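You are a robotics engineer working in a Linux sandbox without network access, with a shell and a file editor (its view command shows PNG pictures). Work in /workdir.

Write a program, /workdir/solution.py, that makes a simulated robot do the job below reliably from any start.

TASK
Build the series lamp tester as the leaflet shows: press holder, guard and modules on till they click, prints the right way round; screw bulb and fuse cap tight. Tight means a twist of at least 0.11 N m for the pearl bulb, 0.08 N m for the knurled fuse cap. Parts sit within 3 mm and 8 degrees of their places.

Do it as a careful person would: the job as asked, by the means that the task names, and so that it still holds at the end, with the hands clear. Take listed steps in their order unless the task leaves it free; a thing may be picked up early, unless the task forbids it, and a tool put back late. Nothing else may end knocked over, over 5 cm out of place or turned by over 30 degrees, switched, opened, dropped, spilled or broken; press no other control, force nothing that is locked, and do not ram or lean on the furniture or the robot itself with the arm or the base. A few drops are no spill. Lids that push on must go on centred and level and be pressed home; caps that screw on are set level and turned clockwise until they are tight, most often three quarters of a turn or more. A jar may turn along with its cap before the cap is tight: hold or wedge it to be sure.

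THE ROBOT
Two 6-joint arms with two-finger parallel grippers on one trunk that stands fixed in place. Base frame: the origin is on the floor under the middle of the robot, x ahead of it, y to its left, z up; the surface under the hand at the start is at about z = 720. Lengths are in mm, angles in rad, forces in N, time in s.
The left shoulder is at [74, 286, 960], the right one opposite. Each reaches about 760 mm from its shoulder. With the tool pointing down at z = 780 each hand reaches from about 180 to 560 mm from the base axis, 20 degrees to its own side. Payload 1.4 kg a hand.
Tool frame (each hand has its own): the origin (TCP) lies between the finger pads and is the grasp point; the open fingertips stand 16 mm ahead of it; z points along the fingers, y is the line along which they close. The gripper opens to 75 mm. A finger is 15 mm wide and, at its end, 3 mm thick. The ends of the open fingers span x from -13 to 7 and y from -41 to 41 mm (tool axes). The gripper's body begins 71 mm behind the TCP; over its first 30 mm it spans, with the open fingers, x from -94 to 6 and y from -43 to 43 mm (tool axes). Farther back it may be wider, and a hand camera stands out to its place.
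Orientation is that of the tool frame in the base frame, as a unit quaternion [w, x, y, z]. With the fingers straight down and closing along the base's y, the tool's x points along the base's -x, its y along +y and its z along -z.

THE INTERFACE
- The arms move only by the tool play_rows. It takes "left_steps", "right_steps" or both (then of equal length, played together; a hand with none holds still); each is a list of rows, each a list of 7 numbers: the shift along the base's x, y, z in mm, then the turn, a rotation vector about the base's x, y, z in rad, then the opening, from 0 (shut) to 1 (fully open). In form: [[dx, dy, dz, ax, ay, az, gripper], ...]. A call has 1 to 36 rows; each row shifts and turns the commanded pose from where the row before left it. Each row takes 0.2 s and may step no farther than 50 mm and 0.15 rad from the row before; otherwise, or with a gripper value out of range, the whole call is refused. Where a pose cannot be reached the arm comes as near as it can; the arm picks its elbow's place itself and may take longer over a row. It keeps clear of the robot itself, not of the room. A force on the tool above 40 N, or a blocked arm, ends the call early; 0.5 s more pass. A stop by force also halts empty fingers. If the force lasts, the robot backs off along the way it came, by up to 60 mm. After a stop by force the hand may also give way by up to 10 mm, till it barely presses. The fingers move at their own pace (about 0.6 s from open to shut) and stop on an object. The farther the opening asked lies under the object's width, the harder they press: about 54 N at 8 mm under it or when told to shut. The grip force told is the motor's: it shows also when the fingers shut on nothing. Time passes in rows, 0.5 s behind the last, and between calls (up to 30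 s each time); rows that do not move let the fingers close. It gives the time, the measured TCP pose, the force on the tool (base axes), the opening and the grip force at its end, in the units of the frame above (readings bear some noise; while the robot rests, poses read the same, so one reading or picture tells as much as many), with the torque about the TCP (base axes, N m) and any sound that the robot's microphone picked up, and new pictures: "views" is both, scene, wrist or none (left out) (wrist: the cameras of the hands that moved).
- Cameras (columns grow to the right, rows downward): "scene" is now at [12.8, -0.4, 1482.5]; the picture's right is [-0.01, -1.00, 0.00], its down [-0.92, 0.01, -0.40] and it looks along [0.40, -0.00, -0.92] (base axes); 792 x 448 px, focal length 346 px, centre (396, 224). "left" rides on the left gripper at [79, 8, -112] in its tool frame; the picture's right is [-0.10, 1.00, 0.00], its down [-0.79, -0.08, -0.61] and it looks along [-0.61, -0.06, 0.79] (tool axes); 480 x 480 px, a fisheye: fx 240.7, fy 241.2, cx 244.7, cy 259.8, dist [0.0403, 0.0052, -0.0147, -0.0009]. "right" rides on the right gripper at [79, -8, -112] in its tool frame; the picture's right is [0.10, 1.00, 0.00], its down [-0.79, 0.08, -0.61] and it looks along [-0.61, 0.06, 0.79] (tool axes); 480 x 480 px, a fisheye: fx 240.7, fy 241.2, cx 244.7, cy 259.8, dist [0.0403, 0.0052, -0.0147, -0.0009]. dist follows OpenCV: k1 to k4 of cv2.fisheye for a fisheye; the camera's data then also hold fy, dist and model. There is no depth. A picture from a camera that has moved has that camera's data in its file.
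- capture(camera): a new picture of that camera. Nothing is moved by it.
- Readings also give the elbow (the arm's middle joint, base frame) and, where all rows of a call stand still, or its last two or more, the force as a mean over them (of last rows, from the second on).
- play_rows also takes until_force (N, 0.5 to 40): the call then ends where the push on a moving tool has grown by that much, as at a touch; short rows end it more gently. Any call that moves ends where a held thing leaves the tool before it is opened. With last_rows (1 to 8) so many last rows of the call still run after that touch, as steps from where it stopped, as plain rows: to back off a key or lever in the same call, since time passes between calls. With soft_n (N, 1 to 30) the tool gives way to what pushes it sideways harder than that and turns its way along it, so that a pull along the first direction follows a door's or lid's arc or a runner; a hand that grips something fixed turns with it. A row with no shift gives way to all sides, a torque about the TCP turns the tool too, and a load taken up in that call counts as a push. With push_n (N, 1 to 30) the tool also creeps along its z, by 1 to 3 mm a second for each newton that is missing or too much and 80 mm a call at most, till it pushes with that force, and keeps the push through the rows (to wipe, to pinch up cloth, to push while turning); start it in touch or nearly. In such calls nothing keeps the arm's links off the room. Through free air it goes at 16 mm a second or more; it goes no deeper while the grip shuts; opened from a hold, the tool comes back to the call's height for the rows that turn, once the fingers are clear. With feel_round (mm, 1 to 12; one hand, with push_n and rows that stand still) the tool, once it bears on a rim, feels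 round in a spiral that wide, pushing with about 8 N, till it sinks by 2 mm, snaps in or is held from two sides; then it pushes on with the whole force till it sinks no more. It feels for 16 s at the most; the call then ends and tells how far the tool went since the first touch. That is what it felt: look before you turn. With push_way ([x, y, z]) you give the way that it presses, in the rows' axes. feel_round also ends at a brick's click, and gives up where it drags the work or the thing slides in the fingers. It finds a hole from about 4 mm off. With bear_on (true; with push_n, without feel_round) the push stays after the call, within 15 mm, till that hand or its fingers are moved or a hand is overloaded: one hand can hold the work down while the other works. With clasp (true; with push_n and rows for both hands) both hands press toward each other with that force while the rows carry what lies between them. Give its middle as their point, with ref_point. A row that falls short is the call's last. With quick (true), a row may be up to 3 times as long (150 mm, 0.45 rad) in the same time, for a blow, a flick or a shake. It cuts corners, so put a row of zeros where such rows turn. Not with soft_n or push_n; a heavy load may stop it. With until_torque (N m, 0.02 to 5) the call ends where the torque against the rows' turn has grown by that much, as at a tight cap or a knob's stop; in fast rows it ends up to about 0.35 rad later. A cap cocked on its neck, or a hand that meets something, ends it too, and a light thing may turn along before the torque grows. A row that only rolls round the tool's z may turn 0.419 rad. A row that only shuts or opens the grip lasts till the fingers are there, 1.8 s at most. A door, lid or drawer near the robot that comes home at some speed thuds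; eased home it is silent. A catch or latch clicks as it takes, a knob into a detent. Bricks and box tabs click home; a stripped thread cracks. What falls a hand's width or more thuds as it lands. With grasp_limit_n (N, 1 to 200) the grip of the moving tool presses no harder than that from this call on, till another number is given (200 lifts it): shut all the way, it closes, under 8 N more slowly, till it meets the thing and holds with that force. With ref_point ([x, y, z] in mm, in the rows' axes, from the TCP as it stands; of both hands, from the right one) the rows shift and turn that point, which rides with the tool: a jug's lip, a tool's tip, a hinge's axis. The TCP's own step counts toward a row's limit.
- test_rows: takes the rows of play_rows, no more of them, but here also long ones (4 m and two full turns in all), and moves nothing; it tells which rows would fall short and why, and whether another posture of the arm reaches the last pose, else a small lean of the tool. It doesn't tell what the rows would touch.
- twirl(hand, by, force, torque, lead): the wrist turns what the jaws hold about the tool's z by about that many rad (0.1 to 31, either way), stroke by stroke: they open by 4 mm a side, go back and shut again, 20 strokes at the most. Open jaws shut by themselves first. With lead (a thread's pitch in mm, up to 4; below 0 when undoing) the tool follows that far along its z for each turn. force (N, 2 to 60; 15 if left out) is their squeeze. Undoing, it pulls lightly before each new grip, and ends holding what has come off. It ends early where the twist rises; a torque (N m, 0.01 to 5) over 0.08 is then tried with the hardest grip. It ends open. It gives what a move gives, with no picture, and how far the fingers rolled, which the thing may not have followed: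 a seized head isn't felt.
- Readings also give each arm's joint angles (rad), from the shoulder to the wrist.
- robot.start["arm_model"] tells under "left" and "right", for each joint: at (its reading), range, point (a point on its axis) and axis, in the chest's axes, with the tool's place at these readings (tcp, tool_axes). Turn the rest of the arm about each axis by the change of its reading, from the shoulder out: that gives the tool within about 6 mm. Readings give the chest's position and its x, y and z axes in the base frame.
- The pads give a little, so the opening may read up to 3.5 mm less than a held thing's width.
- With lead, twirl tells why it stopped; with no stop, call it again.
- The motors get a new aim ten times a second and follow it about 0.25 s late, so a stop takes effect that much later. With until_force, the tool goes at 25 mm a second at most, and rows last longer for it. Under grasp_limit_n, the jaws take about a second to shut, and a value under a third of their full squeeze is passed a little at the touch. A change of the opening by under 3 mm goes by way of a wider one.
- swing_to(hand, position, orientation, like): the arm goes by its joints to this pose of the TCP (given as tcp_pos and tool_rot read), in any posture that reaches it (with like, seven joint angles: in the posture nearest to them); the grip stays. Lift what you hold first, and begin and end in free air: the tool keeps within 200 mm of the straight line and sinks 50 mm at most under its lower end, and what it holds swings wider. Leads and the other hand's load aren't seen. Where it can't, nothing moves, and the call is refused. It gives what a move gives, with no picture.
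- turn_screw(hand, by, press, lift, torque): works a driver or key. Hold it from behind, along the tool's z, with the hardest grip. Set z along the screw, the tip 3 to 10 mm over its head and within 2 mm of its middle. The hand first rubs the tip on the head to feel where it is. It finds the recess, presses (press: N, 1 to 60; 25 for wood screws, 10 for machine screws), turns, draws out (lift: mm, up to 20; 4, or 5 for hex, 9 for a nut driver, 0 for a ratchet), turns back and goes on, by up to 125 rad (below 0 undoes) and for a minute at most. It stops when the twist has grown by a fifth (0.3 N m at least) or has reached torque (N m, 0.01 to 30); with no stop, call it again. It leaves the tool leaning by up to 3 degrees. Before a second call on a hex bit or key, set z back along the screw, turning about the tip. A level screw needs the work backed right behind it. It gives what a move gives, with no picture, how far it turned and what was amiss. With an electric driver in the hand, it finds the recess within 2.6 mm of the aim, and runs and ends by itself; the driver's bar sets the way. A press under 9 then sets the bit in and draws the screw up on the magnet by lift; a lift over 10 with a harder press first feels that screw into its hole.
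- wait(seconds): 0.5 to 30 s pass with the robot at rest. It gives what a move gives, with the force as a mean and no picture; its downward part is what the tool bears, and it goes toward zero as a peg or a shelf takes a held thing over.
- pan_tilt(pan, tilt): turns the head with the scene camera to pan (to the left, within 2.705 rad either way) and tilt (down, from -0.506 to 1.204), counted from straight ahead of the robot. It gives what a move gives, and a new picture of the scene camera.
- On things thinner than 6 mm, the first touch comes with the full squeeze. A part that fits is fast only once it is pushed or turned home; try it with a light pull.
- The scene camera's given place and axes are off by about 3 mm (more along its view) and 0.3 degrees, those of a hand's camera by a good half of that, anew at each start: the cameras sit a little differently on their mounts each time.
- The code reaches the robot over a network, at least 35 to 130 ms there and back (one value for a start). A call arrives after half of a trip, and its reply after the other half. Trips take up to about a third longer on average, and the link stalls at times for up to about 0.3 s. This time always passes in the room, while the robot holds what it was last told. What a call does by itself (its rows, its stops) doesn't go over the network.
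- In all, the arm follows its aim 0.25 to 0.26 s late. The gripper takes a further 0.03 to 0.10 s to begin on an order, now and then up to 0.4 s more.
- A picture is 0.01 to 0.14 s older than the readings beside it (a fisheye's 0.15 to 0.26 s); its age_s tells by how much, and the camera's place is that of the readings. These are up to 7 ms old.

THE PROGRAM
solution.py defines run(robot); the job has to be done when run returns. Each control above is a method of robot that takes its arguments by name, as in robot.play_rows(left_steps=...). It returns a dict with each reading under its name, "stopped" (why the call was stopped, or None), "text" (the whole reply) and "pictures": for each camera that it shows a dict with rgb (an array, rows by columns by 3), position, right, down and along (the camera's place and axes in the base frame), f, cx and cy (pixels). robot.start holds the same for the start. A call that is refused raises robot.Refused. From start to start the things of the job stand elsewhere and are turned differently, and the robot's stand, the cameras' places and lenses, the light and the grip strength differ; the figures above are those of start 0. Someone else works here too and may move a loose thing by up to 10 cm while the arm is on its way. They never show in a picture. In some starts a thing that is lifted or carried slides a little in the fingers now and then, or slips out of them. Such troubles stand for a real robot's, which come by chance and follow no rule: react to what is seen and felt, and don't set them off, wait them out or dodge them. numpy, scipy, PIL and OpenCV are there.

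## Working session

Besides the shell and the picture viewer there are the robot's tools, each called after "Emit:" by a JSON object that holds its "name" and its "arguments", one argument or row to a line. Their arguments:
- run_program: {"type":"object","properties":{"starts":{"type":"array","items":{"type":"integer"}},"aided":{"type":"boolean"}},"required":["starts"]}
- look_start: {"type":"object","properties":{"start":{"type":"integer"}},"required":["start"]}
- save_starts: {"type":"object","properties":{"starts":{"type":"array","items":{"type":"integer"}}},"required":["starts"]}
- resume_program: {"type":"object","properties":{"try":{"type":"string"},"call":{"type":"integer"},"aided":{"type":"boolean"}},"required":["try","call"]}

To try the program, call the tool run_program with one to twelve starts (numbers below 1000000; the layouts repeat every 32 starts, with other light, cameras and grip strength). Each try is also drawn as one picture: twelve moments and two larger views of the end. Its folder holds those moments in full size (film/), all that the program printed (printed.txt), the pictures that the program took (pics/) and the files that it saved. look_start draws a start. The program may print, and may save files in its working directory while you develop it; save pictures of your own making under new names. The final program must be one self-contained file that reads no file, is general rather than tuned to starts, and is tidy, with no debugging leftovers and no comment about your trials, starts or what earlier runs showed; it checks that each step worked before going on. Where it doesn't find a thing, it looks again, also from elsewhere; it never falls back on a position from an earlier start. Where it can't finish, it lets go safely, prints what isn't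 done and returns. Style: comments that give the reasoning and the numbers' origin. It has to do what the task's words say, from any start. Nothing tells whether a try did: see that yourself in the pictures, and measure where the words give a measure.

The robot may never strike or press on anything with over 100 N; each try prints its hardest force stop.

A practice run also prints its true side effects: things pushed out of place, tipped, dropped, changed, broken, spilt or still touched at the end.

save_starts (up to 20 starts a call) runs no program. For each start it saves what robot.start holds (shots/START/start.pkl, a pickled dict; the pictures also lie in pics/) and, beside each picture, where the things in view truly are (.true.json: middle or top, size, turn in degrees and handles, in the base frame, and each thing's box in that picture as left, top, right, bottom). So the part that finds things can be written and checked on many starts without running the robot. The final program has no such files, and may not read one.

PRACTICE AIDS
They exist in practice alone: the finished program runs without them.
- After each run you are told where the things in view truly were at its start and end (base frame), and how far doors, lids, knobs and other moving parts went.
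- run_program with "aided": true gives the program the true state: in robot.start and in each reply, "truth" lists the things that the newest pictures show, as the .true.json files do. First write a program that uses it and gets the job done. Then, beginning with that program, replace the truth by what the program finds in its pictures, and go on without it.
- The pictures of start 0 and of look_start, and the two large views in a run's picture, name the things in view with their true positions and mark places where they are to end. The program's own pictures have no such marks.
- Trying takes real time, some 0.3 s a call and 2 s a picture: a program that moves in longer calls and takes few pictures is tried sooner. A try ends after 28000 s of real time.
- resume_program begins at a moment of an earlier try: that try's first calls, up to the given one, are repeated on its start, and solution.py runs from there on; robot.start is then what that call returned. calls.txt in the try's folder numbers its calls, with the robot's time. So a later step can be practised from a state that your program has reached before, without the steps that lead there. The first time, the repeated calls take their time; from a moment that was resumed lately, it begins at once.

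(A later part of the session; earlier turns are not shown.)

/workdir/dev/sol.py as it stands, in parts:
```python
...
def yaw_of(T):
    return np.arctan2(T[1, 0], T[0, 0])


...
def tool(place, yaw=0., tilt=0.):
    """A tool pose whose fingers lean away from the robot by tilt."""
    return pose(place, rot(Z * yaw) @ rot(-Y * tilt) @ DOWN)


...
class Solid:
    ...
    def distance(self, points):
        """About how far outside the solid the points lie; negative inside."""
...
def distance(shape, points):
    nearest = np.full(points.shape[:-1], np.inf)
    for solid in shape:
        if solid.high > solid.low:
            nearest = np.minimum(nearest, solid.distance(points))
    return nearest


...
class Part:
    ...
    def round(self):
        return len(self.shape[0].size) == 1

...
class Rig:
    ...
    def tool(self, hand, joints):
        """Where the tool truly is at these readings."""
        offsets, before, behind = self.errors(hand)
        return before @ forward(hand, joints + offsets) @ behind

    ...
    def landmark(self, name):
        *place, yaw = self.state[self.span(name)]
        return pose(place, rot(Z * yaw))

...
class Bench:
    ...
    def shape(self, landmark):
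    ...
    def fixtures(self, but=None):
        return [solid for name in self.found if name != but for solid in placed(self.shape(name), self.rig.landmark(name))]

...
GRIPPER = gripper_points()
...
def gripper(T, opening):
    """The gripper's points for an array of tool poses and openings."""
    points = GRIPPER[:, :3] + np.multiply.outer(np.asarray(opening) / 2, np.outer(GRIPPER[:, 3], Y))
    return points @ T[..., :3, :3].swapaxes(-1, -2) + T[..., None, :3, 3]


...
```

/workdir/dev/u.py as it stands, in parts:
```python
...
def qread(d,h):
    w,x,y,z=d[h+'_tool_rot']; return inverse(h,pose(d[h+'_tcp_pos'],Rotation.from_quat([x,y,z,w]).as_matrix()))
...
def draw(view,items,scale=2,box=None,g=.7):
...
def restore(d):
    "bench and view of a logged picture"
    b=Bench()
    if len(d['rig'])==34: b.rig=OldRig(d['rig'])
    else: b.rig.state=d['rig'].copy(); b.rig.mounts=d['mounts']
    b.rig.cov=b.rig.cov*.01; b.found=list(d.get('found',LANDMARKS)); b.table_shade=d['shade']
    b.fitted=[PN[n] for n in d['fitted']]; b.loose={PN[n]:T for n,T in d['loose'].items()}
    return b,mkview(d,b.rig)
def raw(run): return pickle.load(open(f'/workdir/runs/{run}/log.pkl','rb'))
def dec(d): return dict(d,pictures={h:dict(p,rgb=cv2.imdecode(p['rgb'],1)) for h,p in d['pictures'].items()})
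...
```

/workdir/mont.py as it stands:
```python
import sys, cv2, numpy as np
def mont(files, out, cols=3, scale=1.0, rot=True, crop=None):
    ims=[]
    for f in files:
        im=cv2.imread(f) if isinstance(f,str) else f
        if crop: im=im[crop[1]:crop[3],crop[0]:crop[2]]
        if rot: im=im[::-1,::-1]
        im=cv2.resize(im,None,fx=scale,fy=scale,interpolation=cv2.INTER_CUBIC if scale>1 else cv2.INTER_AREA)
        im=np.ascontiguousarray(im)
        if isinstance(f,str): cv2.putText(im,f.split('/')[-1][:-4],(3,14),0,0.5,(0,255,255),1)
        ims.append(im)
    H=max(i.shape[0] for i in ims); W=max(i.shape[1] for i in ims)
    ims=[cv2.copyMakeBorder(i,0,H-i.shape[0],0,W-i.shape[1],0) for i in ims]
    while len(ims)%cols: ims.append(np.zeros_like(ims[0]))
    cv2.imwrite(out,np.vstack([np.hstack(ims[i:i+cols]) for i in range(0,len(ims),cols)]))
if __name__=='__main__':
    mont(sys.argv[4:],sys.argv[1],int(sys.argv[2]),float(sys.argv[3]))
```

```bash
cd /workdir/runs; cut -c1-220 023_start227/dbg.txt | grep -v "^[0-9]* t[0-9]* survey \(guard\|lamp\|bulb\|volt\|switch\|outlet\)" | grep -v "in hand\|went" | head -110
```

```text
24 t41 survey fuse cap 0.48 | err [-0.4 -0.3 -0.1] yaw -131 tilt 0/0
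24 t41 survey fuse 0.17 | err [-1.3 -2.  -0.1] yaw 15 tilt 0/0
26 t75 close fuse 0.35 | err [ 1.5  1.1 -0. ] yaw 15 tilt 0/0
29 t80 at fuse 1.00/50 moved [-0.9  0.  -0.2] [-0. -0. -0.] arm off [-0.5  1.9 -0.6] [ 0.1 -0.1  0.1] | err [ 0.6  1.1 -0.2] yaw 15 tilt 0/0
31 t84 width  right 5.3 tilt 0 
32 t85 to  True [498. -87. 758.] [0. 0. 1.] 
33 t89 DROP fuse [ 477. -105.  799.] | true [-21. -18.  40.] yaw -75 tilt 1
TROUBLE the fuse was dropped on purpose
54 t129 survey fuse cap 0.48 | err [-0.2 -0.5 -0.1] yaw -131 tilt 0/0
54 t129 survey fuse 0.21 | err [ 0.7 -1.6  1.1] yaw 75 tilt 0/0
56 t165 close fuse 0.46 | err [-0.4 -0.1  0.9] yaw 75 tilt 0/0
59 t171 at fuse 0.91/50 moved [0.3 0.3 0.1] [-0.  0.  0.] arm off [-0.2 -0.4  1.5] [ 0.2 -0.1  0.2] | err [-0.1  0.2  1. ] yaw 75 tilt 0/0
60 t172 width  right 5.0 tilt 0 
61 t174 to  True [498. -87. 758.] [0. 0. 1.] 
63 t183 offset fuse [-0.2 -2.6 40.5] [-0.9  0.4  0.4] | true [-1. -1. 39.] yaw 121 tilt 2
69 t197 offset fuse [-1.  -0.8 26.1] [-0.1  0.1 -0.1] | true [-2.  0. 25.] yaw 120 tilt 1
73 t207 offset fuse [-0.9 -0.3 23.2] [0.1 0.  0. ] | true [-2.  1. 22.] yaw 121 tilt 1
79 t221 offset fuse [-0.2 -0.7 24.6] [-0.1 -0.2  0. ] | true [-1.  1. 24.] yaw 120 tilt 1
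85 t229 check fuse 0.49/50 merit 0.64 [-0.8 -0.3  0.8] [ 0.  -0.1  0.1] | true [0. 0. 0.] yaw 120 tilt 0
FITTED fuse
87 t236 close fuse cap 0.55 | err [-0.5  0.3 -0.3] yaw -131 tilt 0/0
90 t243 at fuse cap 0.93/54 moved [ 0.3 -0.2 -0.4] [ 0. -0. -0.] arm off [-0.3  0.5  3.1] [-0.   0.2  0. ] | err [-0.2  0.1 -0.7] yaw -131 tilt 0/0
93 t250 width  right 20.6 tilt 0 
94 t251 to  True [498. -87. 774.] [0. 0. 1.] 
95 t254 DROP fuse cap [388. -93. 796.] | true [-110.   -5.   23.] yaw 115 tilt 0
TROUBLE the fuse cap was dropped on purpose
116 t293 survey fuse cap 0.29 | err [-0.2 -0.8 -0.3] yaw -114 tilt 0/0
118 t331 close fuse cap 0.30 | err [0.3 0.3 0. ] yaw -113 tilt 0/0
121 t336 at fuse cap 0.68/25 moved [ 0.7 -1.7  0.2] [ 0.1 -0.   0.1] arm off [-0.   3.1 35.9] [-3.5 -4.3  0.3] | err [ 0.9 -1.4  0.3] yaw -113 tilt 0/0
TROUBLE the right arm did not get there (it fell short)
142 t380 survey fuse cap 0.33 | err [-1.2  0.3  0.3] yaw -114 tilt 0/0
144 t415 close fuse cap 0.23 | err [-0.1 -0.6 -0. ] yaw -115 tilt 0/0
147 t421 at fuse cap 0.44/71 moved [-0.3 -0.7 -0.7] [ 0.  -0.1 -0. ] arm off [-0.6  2.2  0.7] [ 0.2  0.1 -0.2] | err [-0.4 -1.3 -0.7] yaw -115 tilt 0/0
the fuse cap is not between the fingers; looking again
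151 t437 close fuse cap 0.28 | err [ 0.2  0.2 -0. ] yaw -116 tilt 0/0
   [153 fetch] stopped in row 3 (right hand): the force on the tool passed its limit at 40 N (the readings are from after the stop); the commanded pose is now the measured one ['stopped in row 3 (right hand): the force o
154 t443 at fuse cap 0.82/22 moved [ 0.2 -0.6  0.1] [ 0. -0. -0.] arm off [ 1.4  3.1 41.1] [-0.3 -0.  -0. ] | err [ 0.5 -0.4  0. ] yaw -116 tilt 0/0
TROUBLE the right arm did not get there (it fell short)
174 t485 survey fuse cap 0.36 | err [0.8 0.9 0.1] yaw -114 tilt 0/0
176 t522 close fuse cap 0.34 | err [0.4 0.  0.4] yaw -114 tilt 0/0
179 t528 at fuse cap 0.56/25 moved [ 0.4 -1.2  0.1] [ 0.  -0.   0.1] arm off [-0.6  0.7 35.9] [-4.8 -3.9  0.7] | err [ 0.8 -1.1  0.5] yaw -114 tilt 0/0
TROUBLE the right arm did not get there (it fell short)
200 t571 survey fuse cap 0.33 | err [-0.5 -0.5 -0.3] yaw -114 tilt 0/0
202 t609 close fuse cap 0.31 | err [ 0.2 -0.1 -0.1] yaw -113 tilt 0/0
205 t614 at fuse cap 0.58/24 moved [ 0.3 -1.1  0.1] [ 0.1 -0.   0.1] arm off [-0.4  1.7 35.9] [-4.2 -4.5  0.2] | err [ 0.5 -1.2 -0.1] yaw -112 tilt 0/0
TROUBLE the right arm did not get there (it fell short)
225 t656 survey fuse cap 0.32 | err [ 0.5 -0.1  0.3] yaw -114 tilt 0/0
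227 t694 close fuse cap 0.29 | err [-0.2  0.   0.1] yaw -114 tilt 0/0
230 t700 at fuse cap 0.60/25 moved [ 0.6 -1.3 -0. ] [0.1 0.  0.1] arm off [ 0.2  0.4 36.7] [-4.  -4.2 -0. ] | err [ 0.4 -1.3  0. ] yaw -114 tilt 0/0
TROUBLE the right arm did not get there (it fell short)
GIVEN UP fuse cap
not done: voltmeter, switch, outlet, fuse cap, lamp holder, bulb, guard
DONE 1 sim 708.5 wall 1161 cpu 322 MB 315
```

View /workdir/runs/023_start224/film.png

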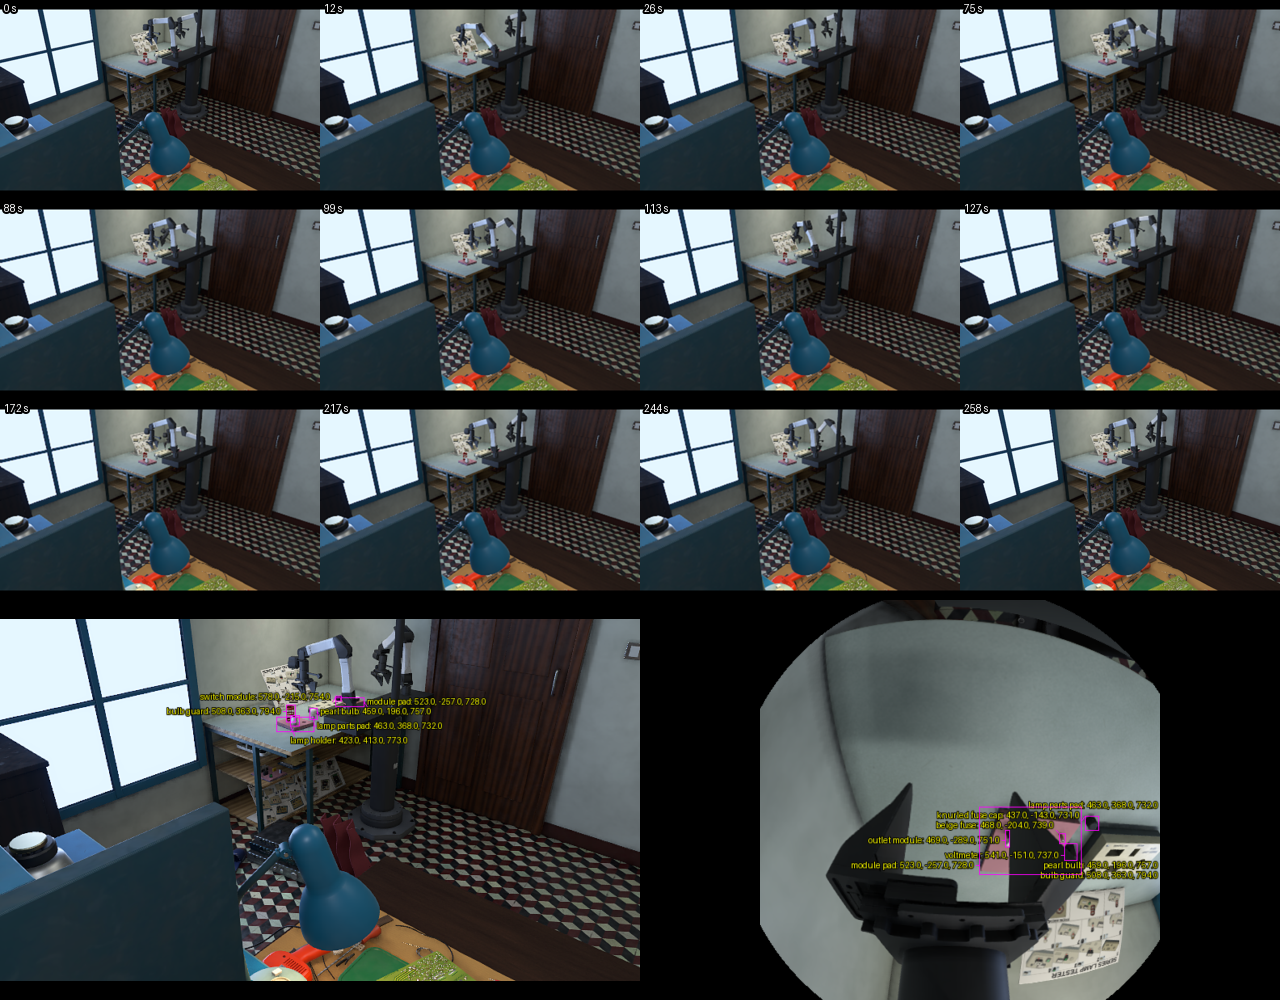

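```bash
cd /workdir/dev; cat > y1.py <<'E'
from u import *
run,a,b=sys.argv[1],int(sys.argv[2]),int(sys.argv[3])
L=raw(run)
for i in range(a,min(b,len(L))):
    d=L[i]; h=d['hand']
    if not h: continue
    rows=np.array(d['kw'][h+'_steps'])
    print(i,d['tag'],h[0],len(rows),'sum',rows[:,:3].sum(0).round(0),'pos',np.round(d[h+'_tcp_pos']),'q',np.round(d[h+'_joint angles'],2),'ik',qread(d,h).round(2),'F',np.round(d[h+'_wrist_force']),'w',d[h+'_grip_width'],(d['stopped'] or '')[:40])
E
python3 y1.py 023_start224 54 84; python3 y1.py 023_start227 116 124;  python3 y1.py 023_start227 150 157
```

```text
54 survey r 15 sum [ -43. -334.   25.] pos [ 300. -402.  961.] q [-0.35  0.09  0.    1.8   1.23  1.55 -0.36] ik [-0.35  0.09  0.23 -0.35  0.02  0.36] F [-2.  1. -1.] w 0.0 
55 approach r 17 sum [ 247.  267. -162.] pos [ 548. -138.  799.] q [0.16 1.3  0.   0.54 1.34 1.31 1.3 ] ik [ 0.16  1.3  -1.03 -0.23  0.26 -1.3 ] F [-3.  0. -0.] w 74.9 
56 approach r 1 sum [0. 0. 0.] pos [ 548. -138.  800.] q [0.16 1.3  0.   0.54 1.34 1.31 1.3 ] ik [ 0.16  1.3  -1.03 -0.24  0.26 -1.3 ] F [-5. -1. -0.] w 74.9 
57 approach r 1 sum [0. 0. 0.] pos [ 548. -138.  800.] q [0.16 1.3  0.   0.53 1.34 1.31 1.3 ] ik [ 0.16  1.3  -1.03 -0.24  0.26 -1.3 ] F [-4. -1.  1.] w 74.9 
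58 fetch r 2 sum [ 5.  1. 17.] pos [ 550. -137.  802.] q [0.16 1.3  0.   0.53 1.34 1.3  1.3 ] ik [ 0.15  1.3  -1.05 -0.23  0.27 -1.3 ] F [-0.  0. -1.] w 64.1 
59 fetch r 5 sum [ -9.  -3. -76.] pos [ 547. -138.  783.] q [0.14 1.32 0.   0.59 1.27 1.25 1.29] ik [ 0.14  1.32 -0.98 -0.3   0.32 -1.28] F [ 0. -3. 12.] w 63.3 
60 fetch r 1 sum [0. 0. 0.] pos [ 547. -138.  783.] q [0.14 1.32 0.   0.59 1.27 1.25 1.29] ik [ 0.14  1.32 -0.98 -0.3   0.32 -1.28] F [ 2. -3. 11.] w 63.3 
61 fetch r 3 sum [6. 1. 2.] pos [ 548. -138.  783.] q [0.14 1.33 0.   0.57 1.29 1.25 1.29] ik [ 0.14  1.33 -1.01 -0.28  0.32 -1.28] F [-5. -4. 11.] w 63.3 
62 fetch r 12 sum [ 1. -1. -5.] pos [ 548. -138.  783.] q [0.14 1.34 0.   0.56 1.29 1.24 1.26] ik [ 0.14  1.34 -1.02 -0.28  0.33 -1.27] F [-6. -5. 11.] w 63.4 
63 fetch r 12 sum [  1.  -0. -17.] pos [ 548. -138.  782.] q [0.14 1.34 0.   0.56 1.29 1.24 1.27] ik [ 0.14  1.34 -1.02 -0.28  0.33 -1.27] F [-4. -5. 16.] w 63.4 
64 fetch r 12 sum [  1.  -0. -16.] pos [ 549. -137.  781.] q [0.14 1.35 0.   0.53 1.3  1.25 1.27] ik [ 0.14  1.35 -1.03 -0.28  0.32 -1.27] F [-3. -7. 20.] w 63.1 
65 fetch r 12 sum [  0.  -1. -16.] pos [ 550. -137.  780.] q [0.14 1.39 0.   0.47 1.34 1.25 1.27] ik [ 0.14  1.39 -1.11 -0.23  0.32 -1.27] F [-4. -8. 24.] w 63.1 
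66 fetch r 2 sum [0. 0. 0.] pos [ 577. -126.  781.] q [0.15 1.39 0.   0.46 1.21 1.24 1.32] ik [ 0.15  1.39 -1.12 -0.35  0.33 -1.32] F [-0. -5. 22.] w 0.0 
67 fetch r 2 sum [0. 0. 0.] pos [ 552. -137.  780.] q [0.14 1.39 0.   0.46 1.34 1.26 1.28] ik [ 0.15  1.39 -1.12 -0.23  0.31 -1.29] F [-5. -7. 25.] w 63.5 
68 survey r 18 sum [-255. -264.  196.] pos [ 301. -403.  883.] q [-0.37  0.06  0.    2.14  0.8   1.53 -0.36] ik [-0.37  0.06  0.57 -0.77  0.04  0.36] F [ 3. -1.  0.] w 64.5 
69 survey r 6 sum [ 5.  0. -1.] pos [ 300. -403.  878.] q [-0.37  0.08  0.    2.14  0.79  1.53 -0.36] ik [-0.37  0.08  0.57 -0.78  0.04  0.36] F [-0.  0. -1.] w 64.5 
70 survey r 6 sum [-0.  0.  0.] pos [ 300. -403.  879.] q [-0.37  0.08  0.    2.14  0.8   1.53 -0.36] ik [-0.37  0.08  0.57 -0.77  0.04  0.36] F [-1.  0. -1.] w 64.5 
71 survey r 6 sum [ 0. -0. -0.] pos [ 300. -403.  877.] q [-0.37  0.08  0.    2.15  0.79  1.53 -0.36] ik [-0.37  0.08  0.58 -0.78  0.04  0.36] F [-1.  0. -2.] w 64.5 
72 approach r 17 sum [ 269.  188. -131.] pos [ 574. -217.  758.] q [0.17 0.95 0.   1.36 0.39 1.67 0.22] ik [ 0.17  0.95 -0.21 -1.18 -0.1  -0.22] F [-3. -2.  2.] w 75.2 
73 survey r 18 sum [-269. -187.  136.] pos [ 305. -403.  886.] q [-0.37  0.06  0.    2.13  0.8   1.52 -0.35] ik [-0.37  0.06  0.56 -0.77  0.04  0.35] F [ 2.  0. -1.] w 75.2 
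74 survey r 6 sum [-0. -1. -5.] pos [ 300. -403.  878.] q [-0.38  0.08  0.    2.14  0.8   1.53 -0.36] ik [-0.38  0.08  0.57 -0.77  0.05  0.36] F [ 0. -0. -0.] w 75.2 
75 survey r 6 sum [-0.  1.  0.] pos [ 301. -403.  878.] q [-0.37  0.08  0.    2.14  0.8   1.53 -0.35] ik [-0.37  0.08  0.57 -0.77  0.04  0.35] F [-1.  0. -2.] w 75.2 
76 survey r 6 sum [ 0. -0. -0.] pos [ 300. -403.  877.] q [-0.37  0.08  0.    2.14  0.79  1.53 -0.36] ik [-0.37  0.08  0.57 -0.78  0.04  0.36] F [-1. -0. -1.] w 75.2 
77 survey r 6 sum [ 0. -0. -0.] pos [ 301. -404.  878.] q [-0.37  0.08  0.    2.14  0.8   1.53 -0.36] ik [-0.37  0.08  0.57 -0.78  0.04  0.36] F [-0.  0. -2.] w 75.2 
78 approach r 20 sum [ 177.  112. -131.] pos [ 480. -295.  755.] q [ 0.01  0.78  0.    1.66  0.65  1.32 -1.48] ik [ 0.01  0.78  0.09 -0.92  0.25  1.48] F [-3. -0.  1.] w 75.2 
79 survey r 21 sum [-178. -113.  137.] pos [ 305. -406.  887.] q [-0.38  0.06  0.    2.13  0.79  1.53 -0.36] ik [-0.38  0.05  0.56 -0.78  0.04  0.36] F [ 2. -1. -0.] w 75.2 
80 survey r 6 sum [ 1.  2. -5.] pos [ 300. -403.  878.] q [-0.37  0.08  0.    2.14  0.8   1.53 -0.35] ik [-0.37  0.08  0.57 -0.78  0.04  0.35] F [ 0. -1. -1.] w 75.2 
81 survey r 6 sum [ 0. -1. -0.] pos [ 300. -402.  878.] q [-0.37  0.08  0.    2.14  0.8   1.53 -0.35] ik [-0.37  0.08  0.57 -0.78  0.04  0.36] F [-2.  1. -1.] w 75.2 
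82 survey r 6 sum [ 0. -0. -0.] pos [ 301. -402.  877.] q [-0.37  0.09  0.    2.14  0.79  1.53 -0.35] ik [-0.37  0.09  0.57 -0.78  0.04  0.35] F [ 0.  0. -1.] w 75.2 
83 survey r 6 sum [ 0. -0. -0.] pos [ 301. -403.  877.] q [-0.37  0.09  0.    2.14  0.79  1.53 -0.36] ik [-0.37  0.09  0.57 -0.78  0.04  0.36] F [-0. -0. -0.] w 75.2 
116 survey r 13 sum [ -68. -289.   27.] pos [ 302. -398.  961.] q [-0.31  0.12  0.    1.78  1.24  1.6  -0.32] ik [-0.31  0.11  0.21 -0.33 -0.03  0.32] F [-2.  2. -1.] w 0.2 
117 approach r 30 sum [  77.  313. -166.] pos [377. -86. 801.] q [ 0.87  0.56  0.    2.    0.5   1.98 -1.76] ik [ 0.87  0.57  0.43 -1.07 -0.41  1.76] F [-0. -1.  0.] w 74.9 
118 approach r 1 sum [0. 0. 0.] pos [377. -86. 801.] q [ 0.87  0.56  0.    2.    0.5   1.98 -1.76] ik [ 0.87  0.57  0.43 -1.07 -0.41  1.76] F [-0. -1.  1.] w 74.9 
119 fetch r 2 sum [ 6.  3. 10.] pos [380. -84. 801.] q [ 0.87  0.56  0.    2.01  0.48  1.98 -1.79] ik [ 0.87  0.56  0.44 -1.09 -0.41  1.79] F [ 1.  2. -0.] w 36.2 
120 fetch r 6 sum [ -3.   0. -64.] pos [380. -82. 782.] q [ 0.91  0.65  0.    2.03  0.38  2.08 -1.78] ik [ 0.91  0.65  0.45 -1.19 -0.51  1.77] F [-15.  -0.  22.] w 35.5 
121 fetch r 1 sum [0. 0. 0.] pos [380. -82. 782.] q [ 0.91  0.65  0.    2.03  0.38  2.08 -1.78] ik [ 0.91  0.65  0.45 -1.19 -0.51  1.77] F [-15.  -0.  21.] w 35.5 
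122 fetch r 3 sum [-1. -3. -2.] pos [381. -82. 782.] q [ 0.91  0.65  0.    2.03  0.37  2.08 -1.78] ik [ 0.91  0.65  0.46 -1.2  -0.51  1.78] F [-16.   1.  21.] w 35.5 
123 survey r 32 sum [ -77. -311.  220.] pos [ 300. -400.  959.] q [-0.32  0.12  0.    1.78  1.24  1.6  -0.33] ik [-0.32  0.12  0.21 -0.32 -0.03  0.33] F [-2.  2. -1.] w 35.9 
150 approach r 30 sum [  77.  317. -165.] pos [380. -85. 801.] q [ 0.87  0.57  0.    1.99  0.51  1.98 -1.75] ik [ 0.87  0.58  0.41 -1.06 -0.41  1.75] F [ 2. -0.  1.] w 75.0 
151 approach r 1 sum [0. 0. 0.] pos [380. -85. 801.] q [ 0.87  0.57  0.    1.99  0.51  1.98 -1.75] ik [ 0.87  0.58  0.41 -1.06 -0.41  1.75] F [0. 0. 0.] w 75.0 
152 fetch r 2 sum [5. 7. 3.] pos [382. -80. 800.] q [ 0.88  0.59  0.    1.96  0.51  1.98 -1.73] ik [ 0.88  0.59  0.39 -1.06 -0.41  1.73] F [-1. -2.  1.] w 36.1 
153 fetch r 5 sum [ -5.  -6. -58.] pos [381. -81. 786.] q [ 0.88  0.63  0.    1.97  0.47  1.99 -1.73] ik [ 0.88  0.63  0.4  -1.1  -0.42  1.73] F [-0.  1.  2.] w 36.1 stopped in row 3 (right hand): the force
154 fetch r 1 sum [0. 0. 0.] pos [381. -81. 786.] q [ 0.88  0.63  0.    1.97  0.47  1.99 -1.73] ik [ 0.88  0.63  0.4  -1.1  -0.42  1.73] F [-0. -1.  0.] w 35.6 
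155 fetch r 3 sum [ -5.  -6. -48.] pos [381. -81. 783.] q [ 0.91  0.67  0.    1.98  0.44  2.08 -1.71] ik [ 0.91  0.67  0.41 -1.13 -0.51  1.71] F [-14.   0.  22.] w 35.3 
156 survey r 32 sum [ -76. -313.  221.] pos [ 298. -400.  957.] q [-0.33  0.11  0.    1.8   1.23  1.6  -0.34] ik [-0.33  0.11  0.23 -0.33 -0.02  0.34] F [-0.  0. -1.] w 35.8 
```

```bash
cd /workdir/dev; cat > y2.py <<'E'
from u import *
for run,idx,pic in (('023_start224',59,60),('023_start227',120,121),('023_start227',153,154),('023_start227',146,147)):
    L=raw(run); b,v=restore(dec(L[pic])); d=L[idx]; h=d['hand']
    T=b.rig.tool(h,qread(d,h)); pts=gripper(T,d[h+'_grip_width'])
    ob=b.fixtures(); dist=distance(ob,pts); o=np.argsort(dist)[:5]
    print(run,idx,'tool',T[:3,3].round(1),'x',T[:3,0].round(2),'y',T[:3,1].round(2),'z',T[:3,2].round(2),'case',b.rig.landmark('case')[:3,3].round(1),np.degrees(yaw_of(b.rig.landmark('case'))).round(1))
    for k in o: print('   ',GRIPPER[k],pts[k].round(1),dist[k].round(1))
    cv2.imwrite(f'/tmp/y_{run}_{idx}.png',draw(v,[(b.shape('case'),b.rig.landmark('case'))],1.5))
ims=[cv2.imread(p) for p in sorted(glob.glob('/tmp/y_023*png'))]
cv2.imwrite('/workdir/v/y2.png',np.vstack([np.hstack(ims[:2]),np.hstack(ims[2:])]))
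E
python3 y2.py
```

```text
023_start224 59 tool [ 547.3 -139.5  780.9] x [-0.38  0.87  0.29] y [0.92 0.4  0.02] z [-0.1   0.28 -0.96] case [515.3   0.  770.1] -0.1
    [ 7.  3. 16.  1.] [ 574.8 -115.2  768.2] 0.2
    [ 7.  0. 16.  1.] [ 572.  -116.4  768.2] 1.4
    [ 3.33  3.   16.    1.  ] [ 576.2 -118.4  767.1] 3.4
    [ 3.33  0.   16.    1.  ] [ 573.5 -119.6  767.1] 4.6
    [7. 0. 9. 1.] [ 572.8 -118.3  774.9] 4.8
023_start227 120 tool [379.4 -85.3 780.4] x [ 0.77 -0.4   0.49] y [-0.47 -0.88  0.02] z [ 0.43 -0.25 -0.87] case [464.8   1.  770. ] 0.0
    [ 7. -3. 16. -1.] [401.4 -73.8 769.5] -0.4
    [ 7.  0. 16. -1.] [400.  -76.4 769.6] -0.2
    [ 3.33 -3.   16.   -1.  ] [398.6 -72.3 767.7] 1.2
    [ 3.33  0.   16.   -1.  ] [397.1 -74.9 767.8] 2.7
    [-0.33 -3.   16.   -1.  ] [395.7 -70.8 765.9] 4.1
023_start227 153 tool [380.  -84.1 785.2] x [ 0.78 -0.48  0.41] y [-0.53 -0.85  0.  ] z [ 0.35 -0.22 -0.91] case [464.2   0.8 769.8] 0.0
    [ 3.33 -3.   16.   -1.  ] [399.2 -71.3 771.9] 2.1
    [ 3.33  0.   16.   -1.  ] [397.6 -73.8 771.9] 2.1
    [-0.33 -3.   16.   -1.  ] [396.3 -69.5 770.4] 2.9
    [ 7. -3. 16. -1.] [402.  -73.  773.4] 3.6
    [ 7.  0. 16. -1.] [400.5 -75.6 773.4] 3.6
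023_start227 146 tool [380.1 -91.6 744.5] x [-0.74  0.02 -0.67] y [0.02 1.   0.  ] z [ 0.67 -0.01 -0.74] case [464.1   0.6 769.8] 0.0
    [-10.     5.17   9.     1.  ] [394.  -68.6 744.6] 5.1
    [-10.   0.   9.   1.] [393.9 -73.8 744.6] 5.2
    [-16.     7.34   2.     1.  ] [393.8 -66.5 753.9] 5.3
    [-16.   0.   2.   1.] [393.7 -73.8 753.8] 5.5
    [-10.   0.   9.  -1.] [ 393.3 -110.   744.4] 5.8
```

View /workdir/v/y2.png

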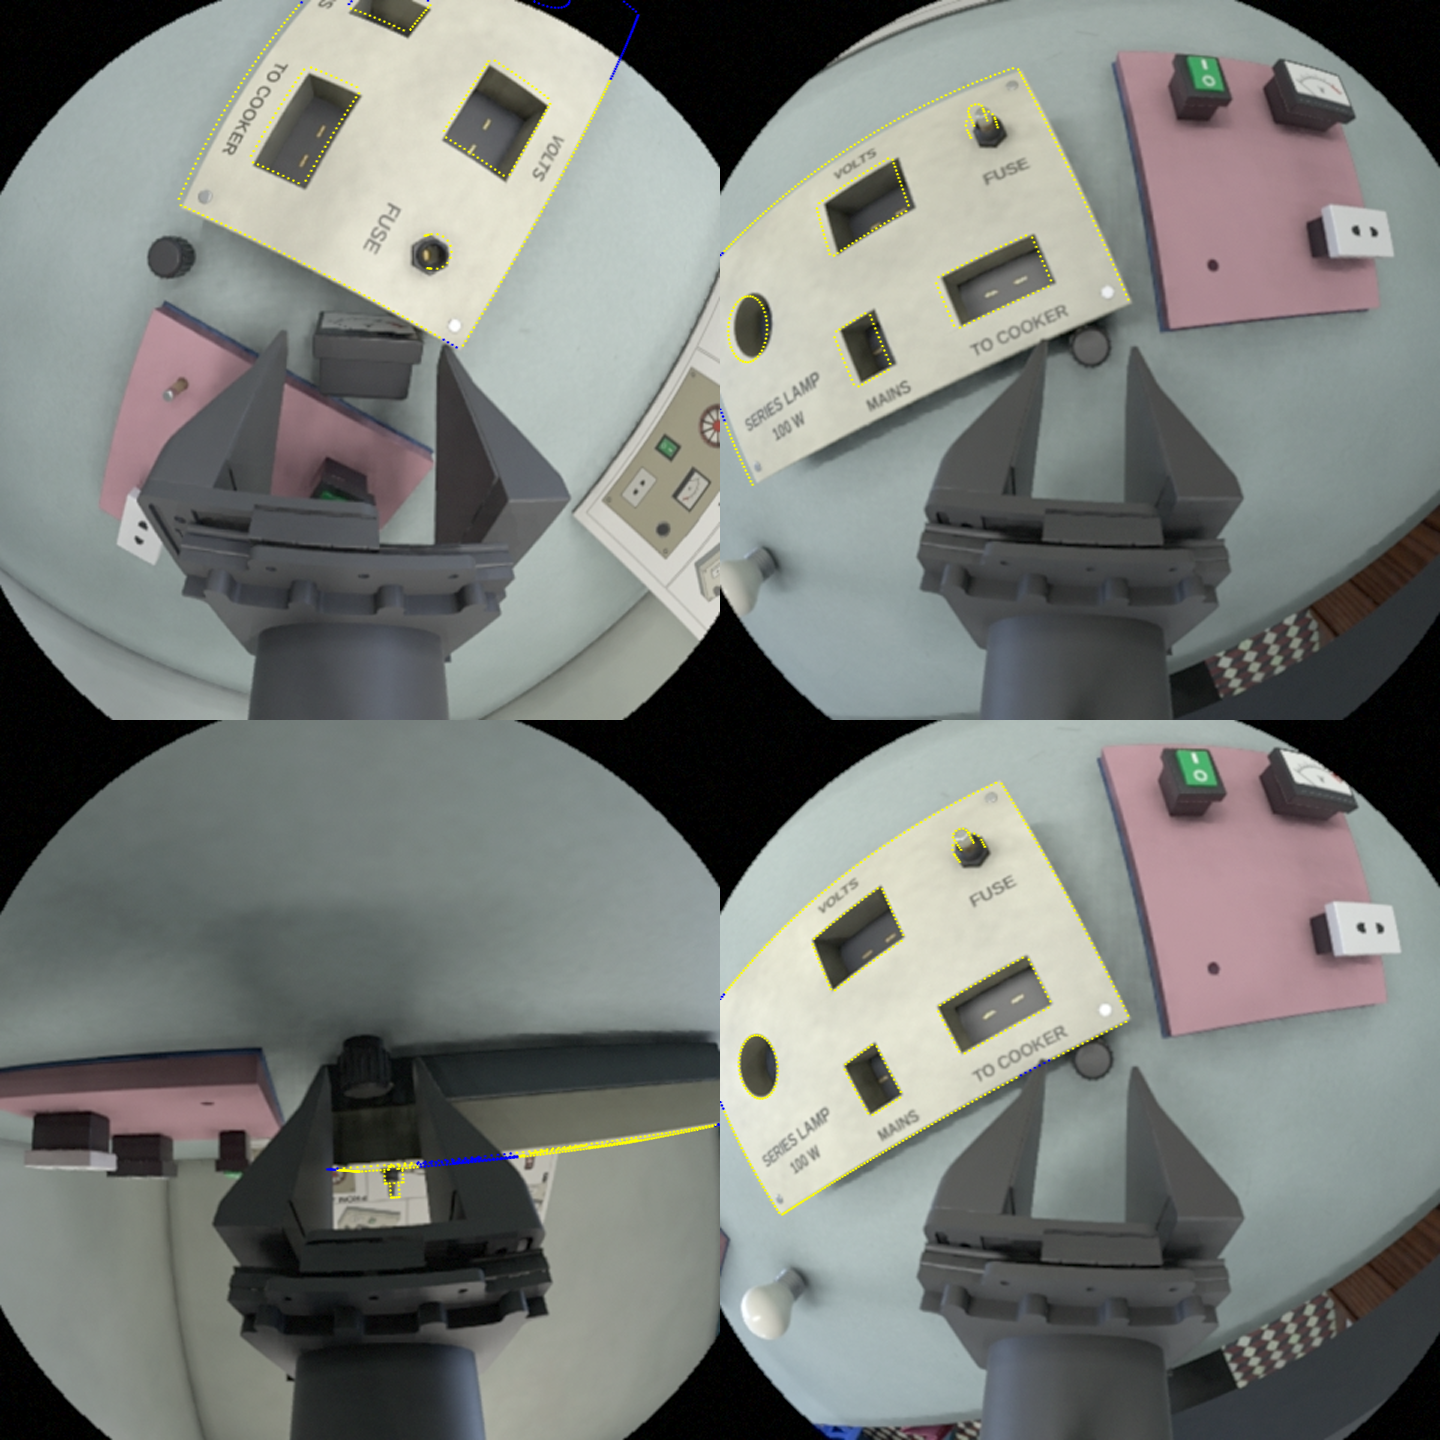

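```bash
cd /workdir/runs; for s in 241 270 225 226 228 229; do echo == $s; grep -E "TROUBLE|DROP|STUCK|FITTED|GIVEN|DONE|looking again|stopped| to  False|by its mouth|Error" 023_start$s/dbg.txt | cut -c1-170; done
```

```text
== 241
FITTED fuse
   [116 screw] stopped in row 6 (right hand): the torque grew by the amount asked; the commanded pose is now the measured one ['stopped in row 6 (right hand): the torque 
FITTED fuse cap
DONE 2 sim 337.1 wall 514 cpu 42 MB 223
== 270
48 t127 STUCK fuse [ 2.6  0.7 23.8] [ 0.3 -0.5  0. ] | true [ 2.  1. 22.] yaw -80 tilt 1
65 t161 close fuse 0.04 by its mouth | err [ 0.8 -2.5 10.9] yaw 83 tilt 14/0
TROUBLE the fuse is not in its mouth
FITTED fuse
   [155 screw] stopped in row 7 (right hand): the torque grew by the amount asked; the commanded pose is now the measured one ['stopped in row 7 (right hand): the torque 
FITTED fuse cap
DONE 2 sim 467.2 wall 734 cpu 97 MB 288
== 225
32 t88 DROP voltmeter [ 521. -298.  802.] | true [  24. -175.   54.] yaw 5 tilt 0
TROUBLE the voltmeter was dropped on purpose
61 t195 to  False [ 320. -340.  720.] [0. 0. 1.] 
88 t259 STUCK voltmeter [ 0.9  2.1 22.2] [ 0.2  0.1 -0. ] | true [ 1.  2. 21.] yaw 0 tilt 1
FITTED voltmeter
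106 t296 DROP switch [ 491. -230.  806.] | true [  60. -133.   58.] yaw 4 tilt 0
TROUBLE the switch was dropped on purpose
TROUBLE no grip gets the switch home from where it is
FITTED switch
the outlet is not between the fingers; looking again
196 t562 DROP outlet [ 432. -167.  802.] | true [-1. -4. 54.] yaw -180 tilt 0
TROUBLE the outlet was dropped on purpose
220 t627 close outlet 0.32 by its mouth | err [ 0.1 -6.  12.3] yaw -179 tilt 28/28
244 t707 STUCK outlet [ 3.5  2.1 22.2] [ 0.1 -0.8  0.2] | true [ 4.  2. 21.] yaw -180 tilt 1
253 t724 STUCK outlet [ 2.8  0.9 22.4] [ 0.1 -0.3  0.1] | true [ 3.  1. 22.] yaw -180 tilt 1
266 t754 STUCK outlet [ 2.6  0.5 22.5] [-0.1 -0.4  0.1] | true [ 3.  2. 22.] yaw -180 tilt 1
283 t792 STUCK outlet [ 2.7  2.  22.5] [ 0.1 -0.5  0.2] | true [ 3.  1. 22.] yaw -180 tilt 1
293 t812 STUCK outlet [ 2.5  0.5 22.7] [ 0.2 -0.4  0.1] | true [ 2.  4. 22.] yaw -180 tilt 1
FITTED outlet
DONE 3 sim 864.7 wall 1574 cpu 374 MB 311
== 226
31 t86 DROP fuse [484. -53. 800.] | true [-14. -16.  42.] yaw 124 tilt 1
TROUBLE the fuse was dropped on purpose
FITTED fuse
118 t309 DROP fuse cap [344. -46. 789.] | true [-153.   -6.   16.] yaw -37 tilt 0
TROUBLE the fuse cap was dropped on purpose
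   [211 screw] stopped in row 6 (right hand): the torque grew by the amount asked; the commanded pose is now the measured one ['stopped in row 6 (right hand): the torque 
FITTED fuse cap
DONE 2 sim 611.3 wall 913 cpu 114 MB 300
== 228
34 t95 DROP lamp holder [479.  70. 768.] | true [ 0.  1. 15.] yaw 115 tilt 1
TROUBLE the lamp holder was dropped on purpose
57 t171 close lamp holder 0.00 by its mouth | err [ 217.3 -309.    62.8] yaw 55 tilt 54/0
TROUBLE the lamp holder is not in its mouth
101 t299 STUCK lamp holder [ 1.2 -0.8 17.6] [ 0.3 -0.1  0.1] | true [ 1. -1. 16.] yaw 99 tilt 2
FITTED lamp holder
126 t354 DROP bulb [368. 217. 809.] | true [-109.  152.   20.] yaw -49 tilt 4
TROUBLE the bulb was dropped on purpose
168 t491 STUCK bulb [ 3.2 -0.4 22.8] [-0.3 -0.   0.2] | true [ 1.  4. 15.] yaw 91 tilt 15
185 t528 close bulb 0.08 by its mouth | err [-10.4   6.8  15.9] yaw -89 tilt 14/13
TROUBLE the bulb is not in its mouth
205 t605 close bulb 0.34 by its mouth | err [ 3.2 -3.1  4.6] yaw -90 tilt 0/13
   [264 screw] stopped in row 11 (left hand): the torque grew by the amount asked; the commanded pose is now the measured one ['stopped in row 11 (left hand): the torque 
   [268 screw] stopped in row 3 (left hand): the torque grew by the amount asked; the commanded pose is now the measured one ['stopped in row 3 (left hand): the torque gr
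FITTED bulb
279 t818 DROP guard [485. 139. 873.] | true [12. 73. 96.] yaw -101 tilt 8
TROUBLE the guard was dropped on purpose
FITTED guard
DONE 3 sim 970.4 wall 1670 cpu 403 MB 320
== 229
31 t87 DROP lamp holder [457. 209. 836.] | true [-23. 190.  83.] yaw -47 tilt 1
TROUBLE the lamp holder was dropped on purpose
FITTED lamp holder
93 t251 DROP bulb [477.  20. 808.] | true [-1.  0. 22.] yaw -170 tilt 1
TROUBLE the bulb was dropped on purpose
   [96 survey] stopped in row 3 (left hand): the held thing left the tool; the commanded pose is now the measured one ['stopped in row 3 (left hand): the held thing left 
TROUBLE the left arm did not get there (stopped in row 3 (left hand): the held thing left the tool; the commanded pose is now the measured one)
   [152 screw] stopped in row 14 (left hand): the torque grew by the amount asked; the commanded pose is now the measured one ['stopped in row 14 (left hand): the torque 
   [156 screw] stopped in row 3 (left hand): the torque grew by the amount asked; the commanded pose is now the measured one ['stopped in row 3 (left hand): the torque gr
FITTED bulb
176 t508 DROP guard [479.  17. 865.] | true [ 1. -1. 91.] yaw -106 tilt 0
TROUBLE the guard was dropped on purpose
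FITTED guard
DONE 3 sim 603.6 wall 1087 cpu 221 MB 306
```

```bash
cd /workdir/runs; sed -n '9,200p' 023_start270/dbg.txt | grep -v "survey \(guard\|lamp\|bulb\|volt\|switch\|outlet\)" | awk '$1<100' | cut -c1-170 | head -50; echo; awk '$1>=220 && $1<=320' 023_start225/dbg.txt | cut -c1-170
```

```text
26 t77 close fuse 0.48 | err [0.  0.9 0.1] yaw 3 tilt 0/0
29 t82 at fuse 1.00/50 moved [-0.2 -0.4 -0. ] [ 0. -0.  0.] arm off [ 0.2  1.2 -1. ] [-0.1 -0.   0.1] | err [-0.1  0.5  0. ] yaw 3 tilt 0/0
30 t83 width  right 4.8 tilt 0 
31 t84 to  True [497. -88. 758.] [0. 0. 1.] 
33 t90 in hand  0.83/50 [ 1.6 -0.9  0.7] [ 0.   0.1 -0. ] 
33 t90 offset fuse [ 0.5 -3.  46.7] [-0.1  0.5  0.2] | true [ 0. -2. 45.] yaw -79 tilt 1
39 t104 in hand  0.73/50 [-0.   0.3 -0.2] [-0.  0. -0.] 
39 t104 offset fuse [-1.8  1.4 24.9] [-0.   0.2  0. ] | true [-2.  2. 24.] yaw -79 tilt 0
44 t118 in hand  0.73/50 [-0.1 -0.4  0.2] [ 0. -0.  0.] 
44 t118 offset fuse [ 0.2 -0.2 25.9] [-0.1  0.1 -0.1] | true [ 0.  1. 25.] yaw -80 tilt 0
45 t120 went  [ 2.1  1.3 22.5] [ 0.3 -0.5 -0. ] 
46 t123 went  [ 1.7  0.8 22.9] [ 0.3 -0.6  0. ] 
47 t126 went  [ 2.   0.7 22.6] [ 0.1 -0.6  0. ] 
48 t127 in hand  0.77/50 [ 0.3 -0.1  0.1] [-0. -0. -0.] 
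48 t127 STUCK fuse [ 2.6  0.7 23.8] [ 0.3 -0.5  0. ] | true [ 2.  1. 22.] yaw -80 tilt 1
55 t143 in hand  0.79/50 [-0.2  0.1 -0.1] [-0. -0.  0.] 
55 t143 offset fuse [-0.3 -1.  22.9] [-0.3 -0.1 -0. ] | true [-1.  1. 23.] yaw -80 tilt 1
59 t153 in hand  0.76/50 [ 0.1  0.3 -0.1] [-0.  0. -0.] 
59 t153 offset fuse [-0.1  0.1 23.4] [ 0.  0. -0.] | true [-1.  2. 24.] yaw -81 tilt 0
60 t154 went  [ 0.9 -0.9 13.8] [-0.1 -0.3 -0.1] 
60 t154 went  [ 0.9 -0.9 13.8] [-0.1 -0.3 -0.1] 
60 t154 went  [ 0.9 -0.9 13.8] [-0.1 -0.3 -0.1] 
61 t156 went  [ 0.5 -0.  -0.8] [ 0.  -0.4  0.1] 
65 t161 check fuse 0.47/50 merit 0.51 [-0.7 -0.3  1. ] [ 0.  -0.1  0.1] | true [0. 0. 0.] yaw -81 tilt 0
65 t161 close fuse 0.04 by its mouth | err [ 0.8 -2.5 10.9] yaw 83 tilt 14/0
84 t202 survey fuse cap 0.44 | err [0.3 0.2 0.6] yaw -176 tilt 0/0
84 t202 survey fuse 0.01 | err [  -8.8 -104.1  -16.9] yaw 81 tilt 90/0
86 t237 check fuse 0.48/50 merit 0.63 [0.2 0.1 0.7] [-0.  0. -0.] | true [0. 0. 0.] yaw -81 tilt 0
89 t250 close fuse cap 0.55 | err [ 0.4 -0.8  0.4] yaw -176 tilt 0/0
92 t256 at fuse cap 0.62/40 moved [0.4 0.  0.4] [-0.1  0.   0. ] arm off [-0.3 -0.7 -1.1] [ 0.1 -0.  -0.1] | err [ 0.8 -0.8  0.7] yaw -176 tilt 0/0
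93 t257 width  left 20.5 tilt 30 
94 t258 to  True [498. -88. 774.] [0. 0. 1.] 
96 t263 in hand  0.78/45 [-0.3 -0.7  0.5] [-0.  -0.1  0. ] 
96 t263 offset fuse cap [ 1.9 -3.9 43.1] [-0.2 -0.2 -0.1] | true [ 2. -4. 43.] yaw 176 tilt 0

220 t627 check outlet 0.42/84 merit 0.24 [ 0.1  0.2 14.2] [-0.  0.  0.] | true [ 0. -1.  2.] yaw 179 tilt 28
220 t627 close outlet 0.32 by its mouth | err [ 0.1 -6.  12.3] yaw -179 tilt 28/28
222 t644 close outlet 0.40 | err [-0.7 -6.1 12.1] yaw -179 tilt 28/28
225 t659 at outlet 0.96/192 moved [-0.   0.5 -0.1] [ 0.5  0.1 -0.1] arm off [ 0.2  0.4 -0.7] [-0.4 -0.1  0.1] | err [-0.7 -5.6 12.1] yaw -179 tilt 28/28
226 t660 width  right 27.7 tilt 16 
227 t662 to  True [ 432. -165.  748.] [0. 0. 1.] 
229 t671 in hand  0.83/141 [-0.1  0.4  0.3] [0.6 0.4 0.2] 
229 t671 offset outlet [-2.8  3.  44.4] [0.5 0.5 0.4] | true [-2.  2. 44.] yaw -180 tilt 1
235 t685 in hand  0.88/142 [ 0.1 -0.3  0.1] [-0.3 -0.2  0.3] 
235 t685 offset outlet [ 2.5  0.  27. ] [-0.  -0.5  0.1] | true [ 3.  0. 26.] yaw -180 tilt 1
240 t698 in hand  0.87/142 [-0.  -0.3  0.1] [-0.2  0.   0.1] 
240 t698 offset outlet [-0.9  0.8 25.2] [-0.2  0.1  0.3] | true [ 0.  1. 25.] yaw -180 tilt 1
241 t700 went  [ 3.   1.1 21.1] [ 0.3 -0.7  0. ] 
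242 t703 went  [ 3.1  1.3 21.7] [ 0.3 -0.6  0. ] 
243 t706 went  [ 2.7  1.1 21.4] [ 0.3 -0.6  0.2] 
244 t707 in hand  0.85/142 [-0.  -0.3  0.2] [-0.2  0.1 -0. ] 
244 t707 STUCK outlet [ 3.5  2.1 22.2] [ 0.1 -0.8  0.2] | true [ 4.  2. 21.] yaw -180 tilt 1
249 t716 in hand  0.87/142 [ 0.1 -0.1  0.2] [-0.  -0.1  0. ] 
249 t716 offset outlet [-0.3 -0.4 25.5] [-0.2 -0.1 -0.1] | true [ 0.  0. 25.] yaw 179 tilt 1
250 t717 went  [ 2.3  0.5 21.6] [ 0.2 -0.5 -0.1] 
251 t720 went  [ 2.   1.  22.6] [ 0.1 -0.4  0.3] 
252 t723 went  [ 1.8  1.  22.5] [ 0.2 -0.4  0.1] 
253 t724 in hand  0.88/142 [-0.  -0.2  0.2] [-0.1  0.1  0. ] 
253 t724 STUCK outlet [ 2.8  0.9 22.4] [ 0.1 -0.3  0.1] | true [ 3.  1. 22.] yaw -180 tilt 1
260 t740 in hand  0.85/142 [ 0.1 -0.1  0.2] [ 0.1 -0.1 -0. ] 
260 t740 offset outlet [-0.4 -2.7 23.6] [-0.  -0.  -0.4] | true [ 0. -1. 23.] yaw 179 tilt 0
262 t745 in hand  0.86/142 [-0.  -0.1  0.2] [0.  0.1 0. ] 
262 t745 offset outlet [-0.6 -0.2 25.3] [ 0.1  0.1 -0.1] | true [ 0.  1. 25.] yaw 179 tilt 0
263 t747 went  [ 1.8  0.7 21.8] [ 0.2 -0.4  0. ] 
264 t750 went  [ 2.  -0.2 22.8] [ 0.4 -0.5  0.1] 
265 t753 went  [ 1.5  0.9 22.1] [ 0.3 -0.2  0.2] 
266 t754 in hand  0.87/142 [ 0.  -0.3  0.1] [-0.3 -0.   0. ] 
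266 t754 STUCK outlet [ 2.6  0.5 22.5] [-0.1 -0.4  0.1] | true [ 3.  2. 22.] yaw -180 tilt 1
273 t770 in hand  0.82/142 [-0.1  0.1  0.2] [ 0.3  0.1 -0.1] 
273 t770 offset outlet [-2.3  3.3 25. ] [0.3 0.6 0. ] | true [-2.  2. 24.] yaw -180 tilt 0
278 t783 in hand  0.86/142 [ 0.1 -0.2  0.1] [-0.3 -0.2  0.1] 
278 t783 offset outlet [ 0.2  0.8 25.3] [-0.1 -0.2  0.1] | true [ 1. -1. 24.] yaw -180 tilt 1
279 t785 went  [ 2.9  0.9 21.2] [ 0.2 -0.6 -0.2] 
280 t788 went  [ 2.2  1.1 21.9] [ 0.3 -0.6  0.1] 
281 t791 went  [ 2.   1.1 21.8] [ 0.2 -0.5  0. ] 
283 t792 in hand  0.89/142 [ 0.  -0.2  0.2] [-0.1  0.   0. ] 
283 t792 STUCK outlet [ 2.7  2.  22.5] [ 0.1 -0.5  0.2] | true [ 3.  1. 22.] yaw -180 tilt 1
287 t799 in hand  0.86/142 [ 0.1 -0.2  0.2] [ 0.  -0.1  0. ] 
287 t799 offset outlet [-0.5 -5.7 26.3] [ 0.  -0.   0.1] | true [ 0. -3. 26.] yaw -180 tilt 0
289 t804 in hand  0.85/142 [ 0.  -0.1  0.2] [ 0.  -0.  -0.1] 
289 t804 offset outlet [ 0.3 -0.7 24.1] [-0.   0.  -0.4] | true [ 0.  2. 23.] yaw 179 tilt 0
290 t805 went  [ 2.   0.6 21.9] [ 0.1 -0.5  0.2] 
291 t808 went  [ 2.1 -0.2 22.4] [ 0.1 -0.4  0. ] 
292 t811 went  [ 1.6  0.7 22.2] [ 0.1 -0.2  0.1] 
293 t812 in hand  0.87/142 [ 0.  -0.1  0.1] [-0.1  0.   0. ] 
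293 t812 STUCK outlet [ 2.5  0.5 22.7] [ 0.2 -0.4  0.1] | true [ 2.  4. 22.] yaw -180 tilt 1
300 t826 in hand  0.82/142 [-0.1  0.   0.3] [0.3 0.1 0. ] 
300 t826 offset outlet [-1.7  6.4 25.1] [0.2 0.2 0.3] | true [-1.  3. 25.] yaw -180 tilt 0
305 t840 in hand  0.95/142 [ 0.1 -0.4  0.2] [-0.3 -0.1 -0. ] 
305 t840 offset outlet [-1.4 -0.3 26. ] [-0.2  0.1  0.1] | true [-1. -3. 25.] yaw -180 tilt 0
306 t841 went  [ 0.8  0.3 21.2] [-0.  -0.2 -0.1] 
307 t844 went  [-1.5  0.6 21.1] [0.2 0.3 0.1] 
308 t847 went  [-1.1  1.2 15.8] [0.4 0.1 0.2] 
309 t849 went  [-0.7  1.4  6.8] [ 0.4 -0.2  0. ] 
310 t851 push  8 False 794.9 
311 t852 push  14 False 793.5 
312 t854 push  20 True 788.0 
316 t860 check outlet 0.99/78 merit 0.63 [-0.3 -0.   0.1] [ 0.  -0.  -0.2] | true [0. 0. 0.] yaw -180 tilt 1
```

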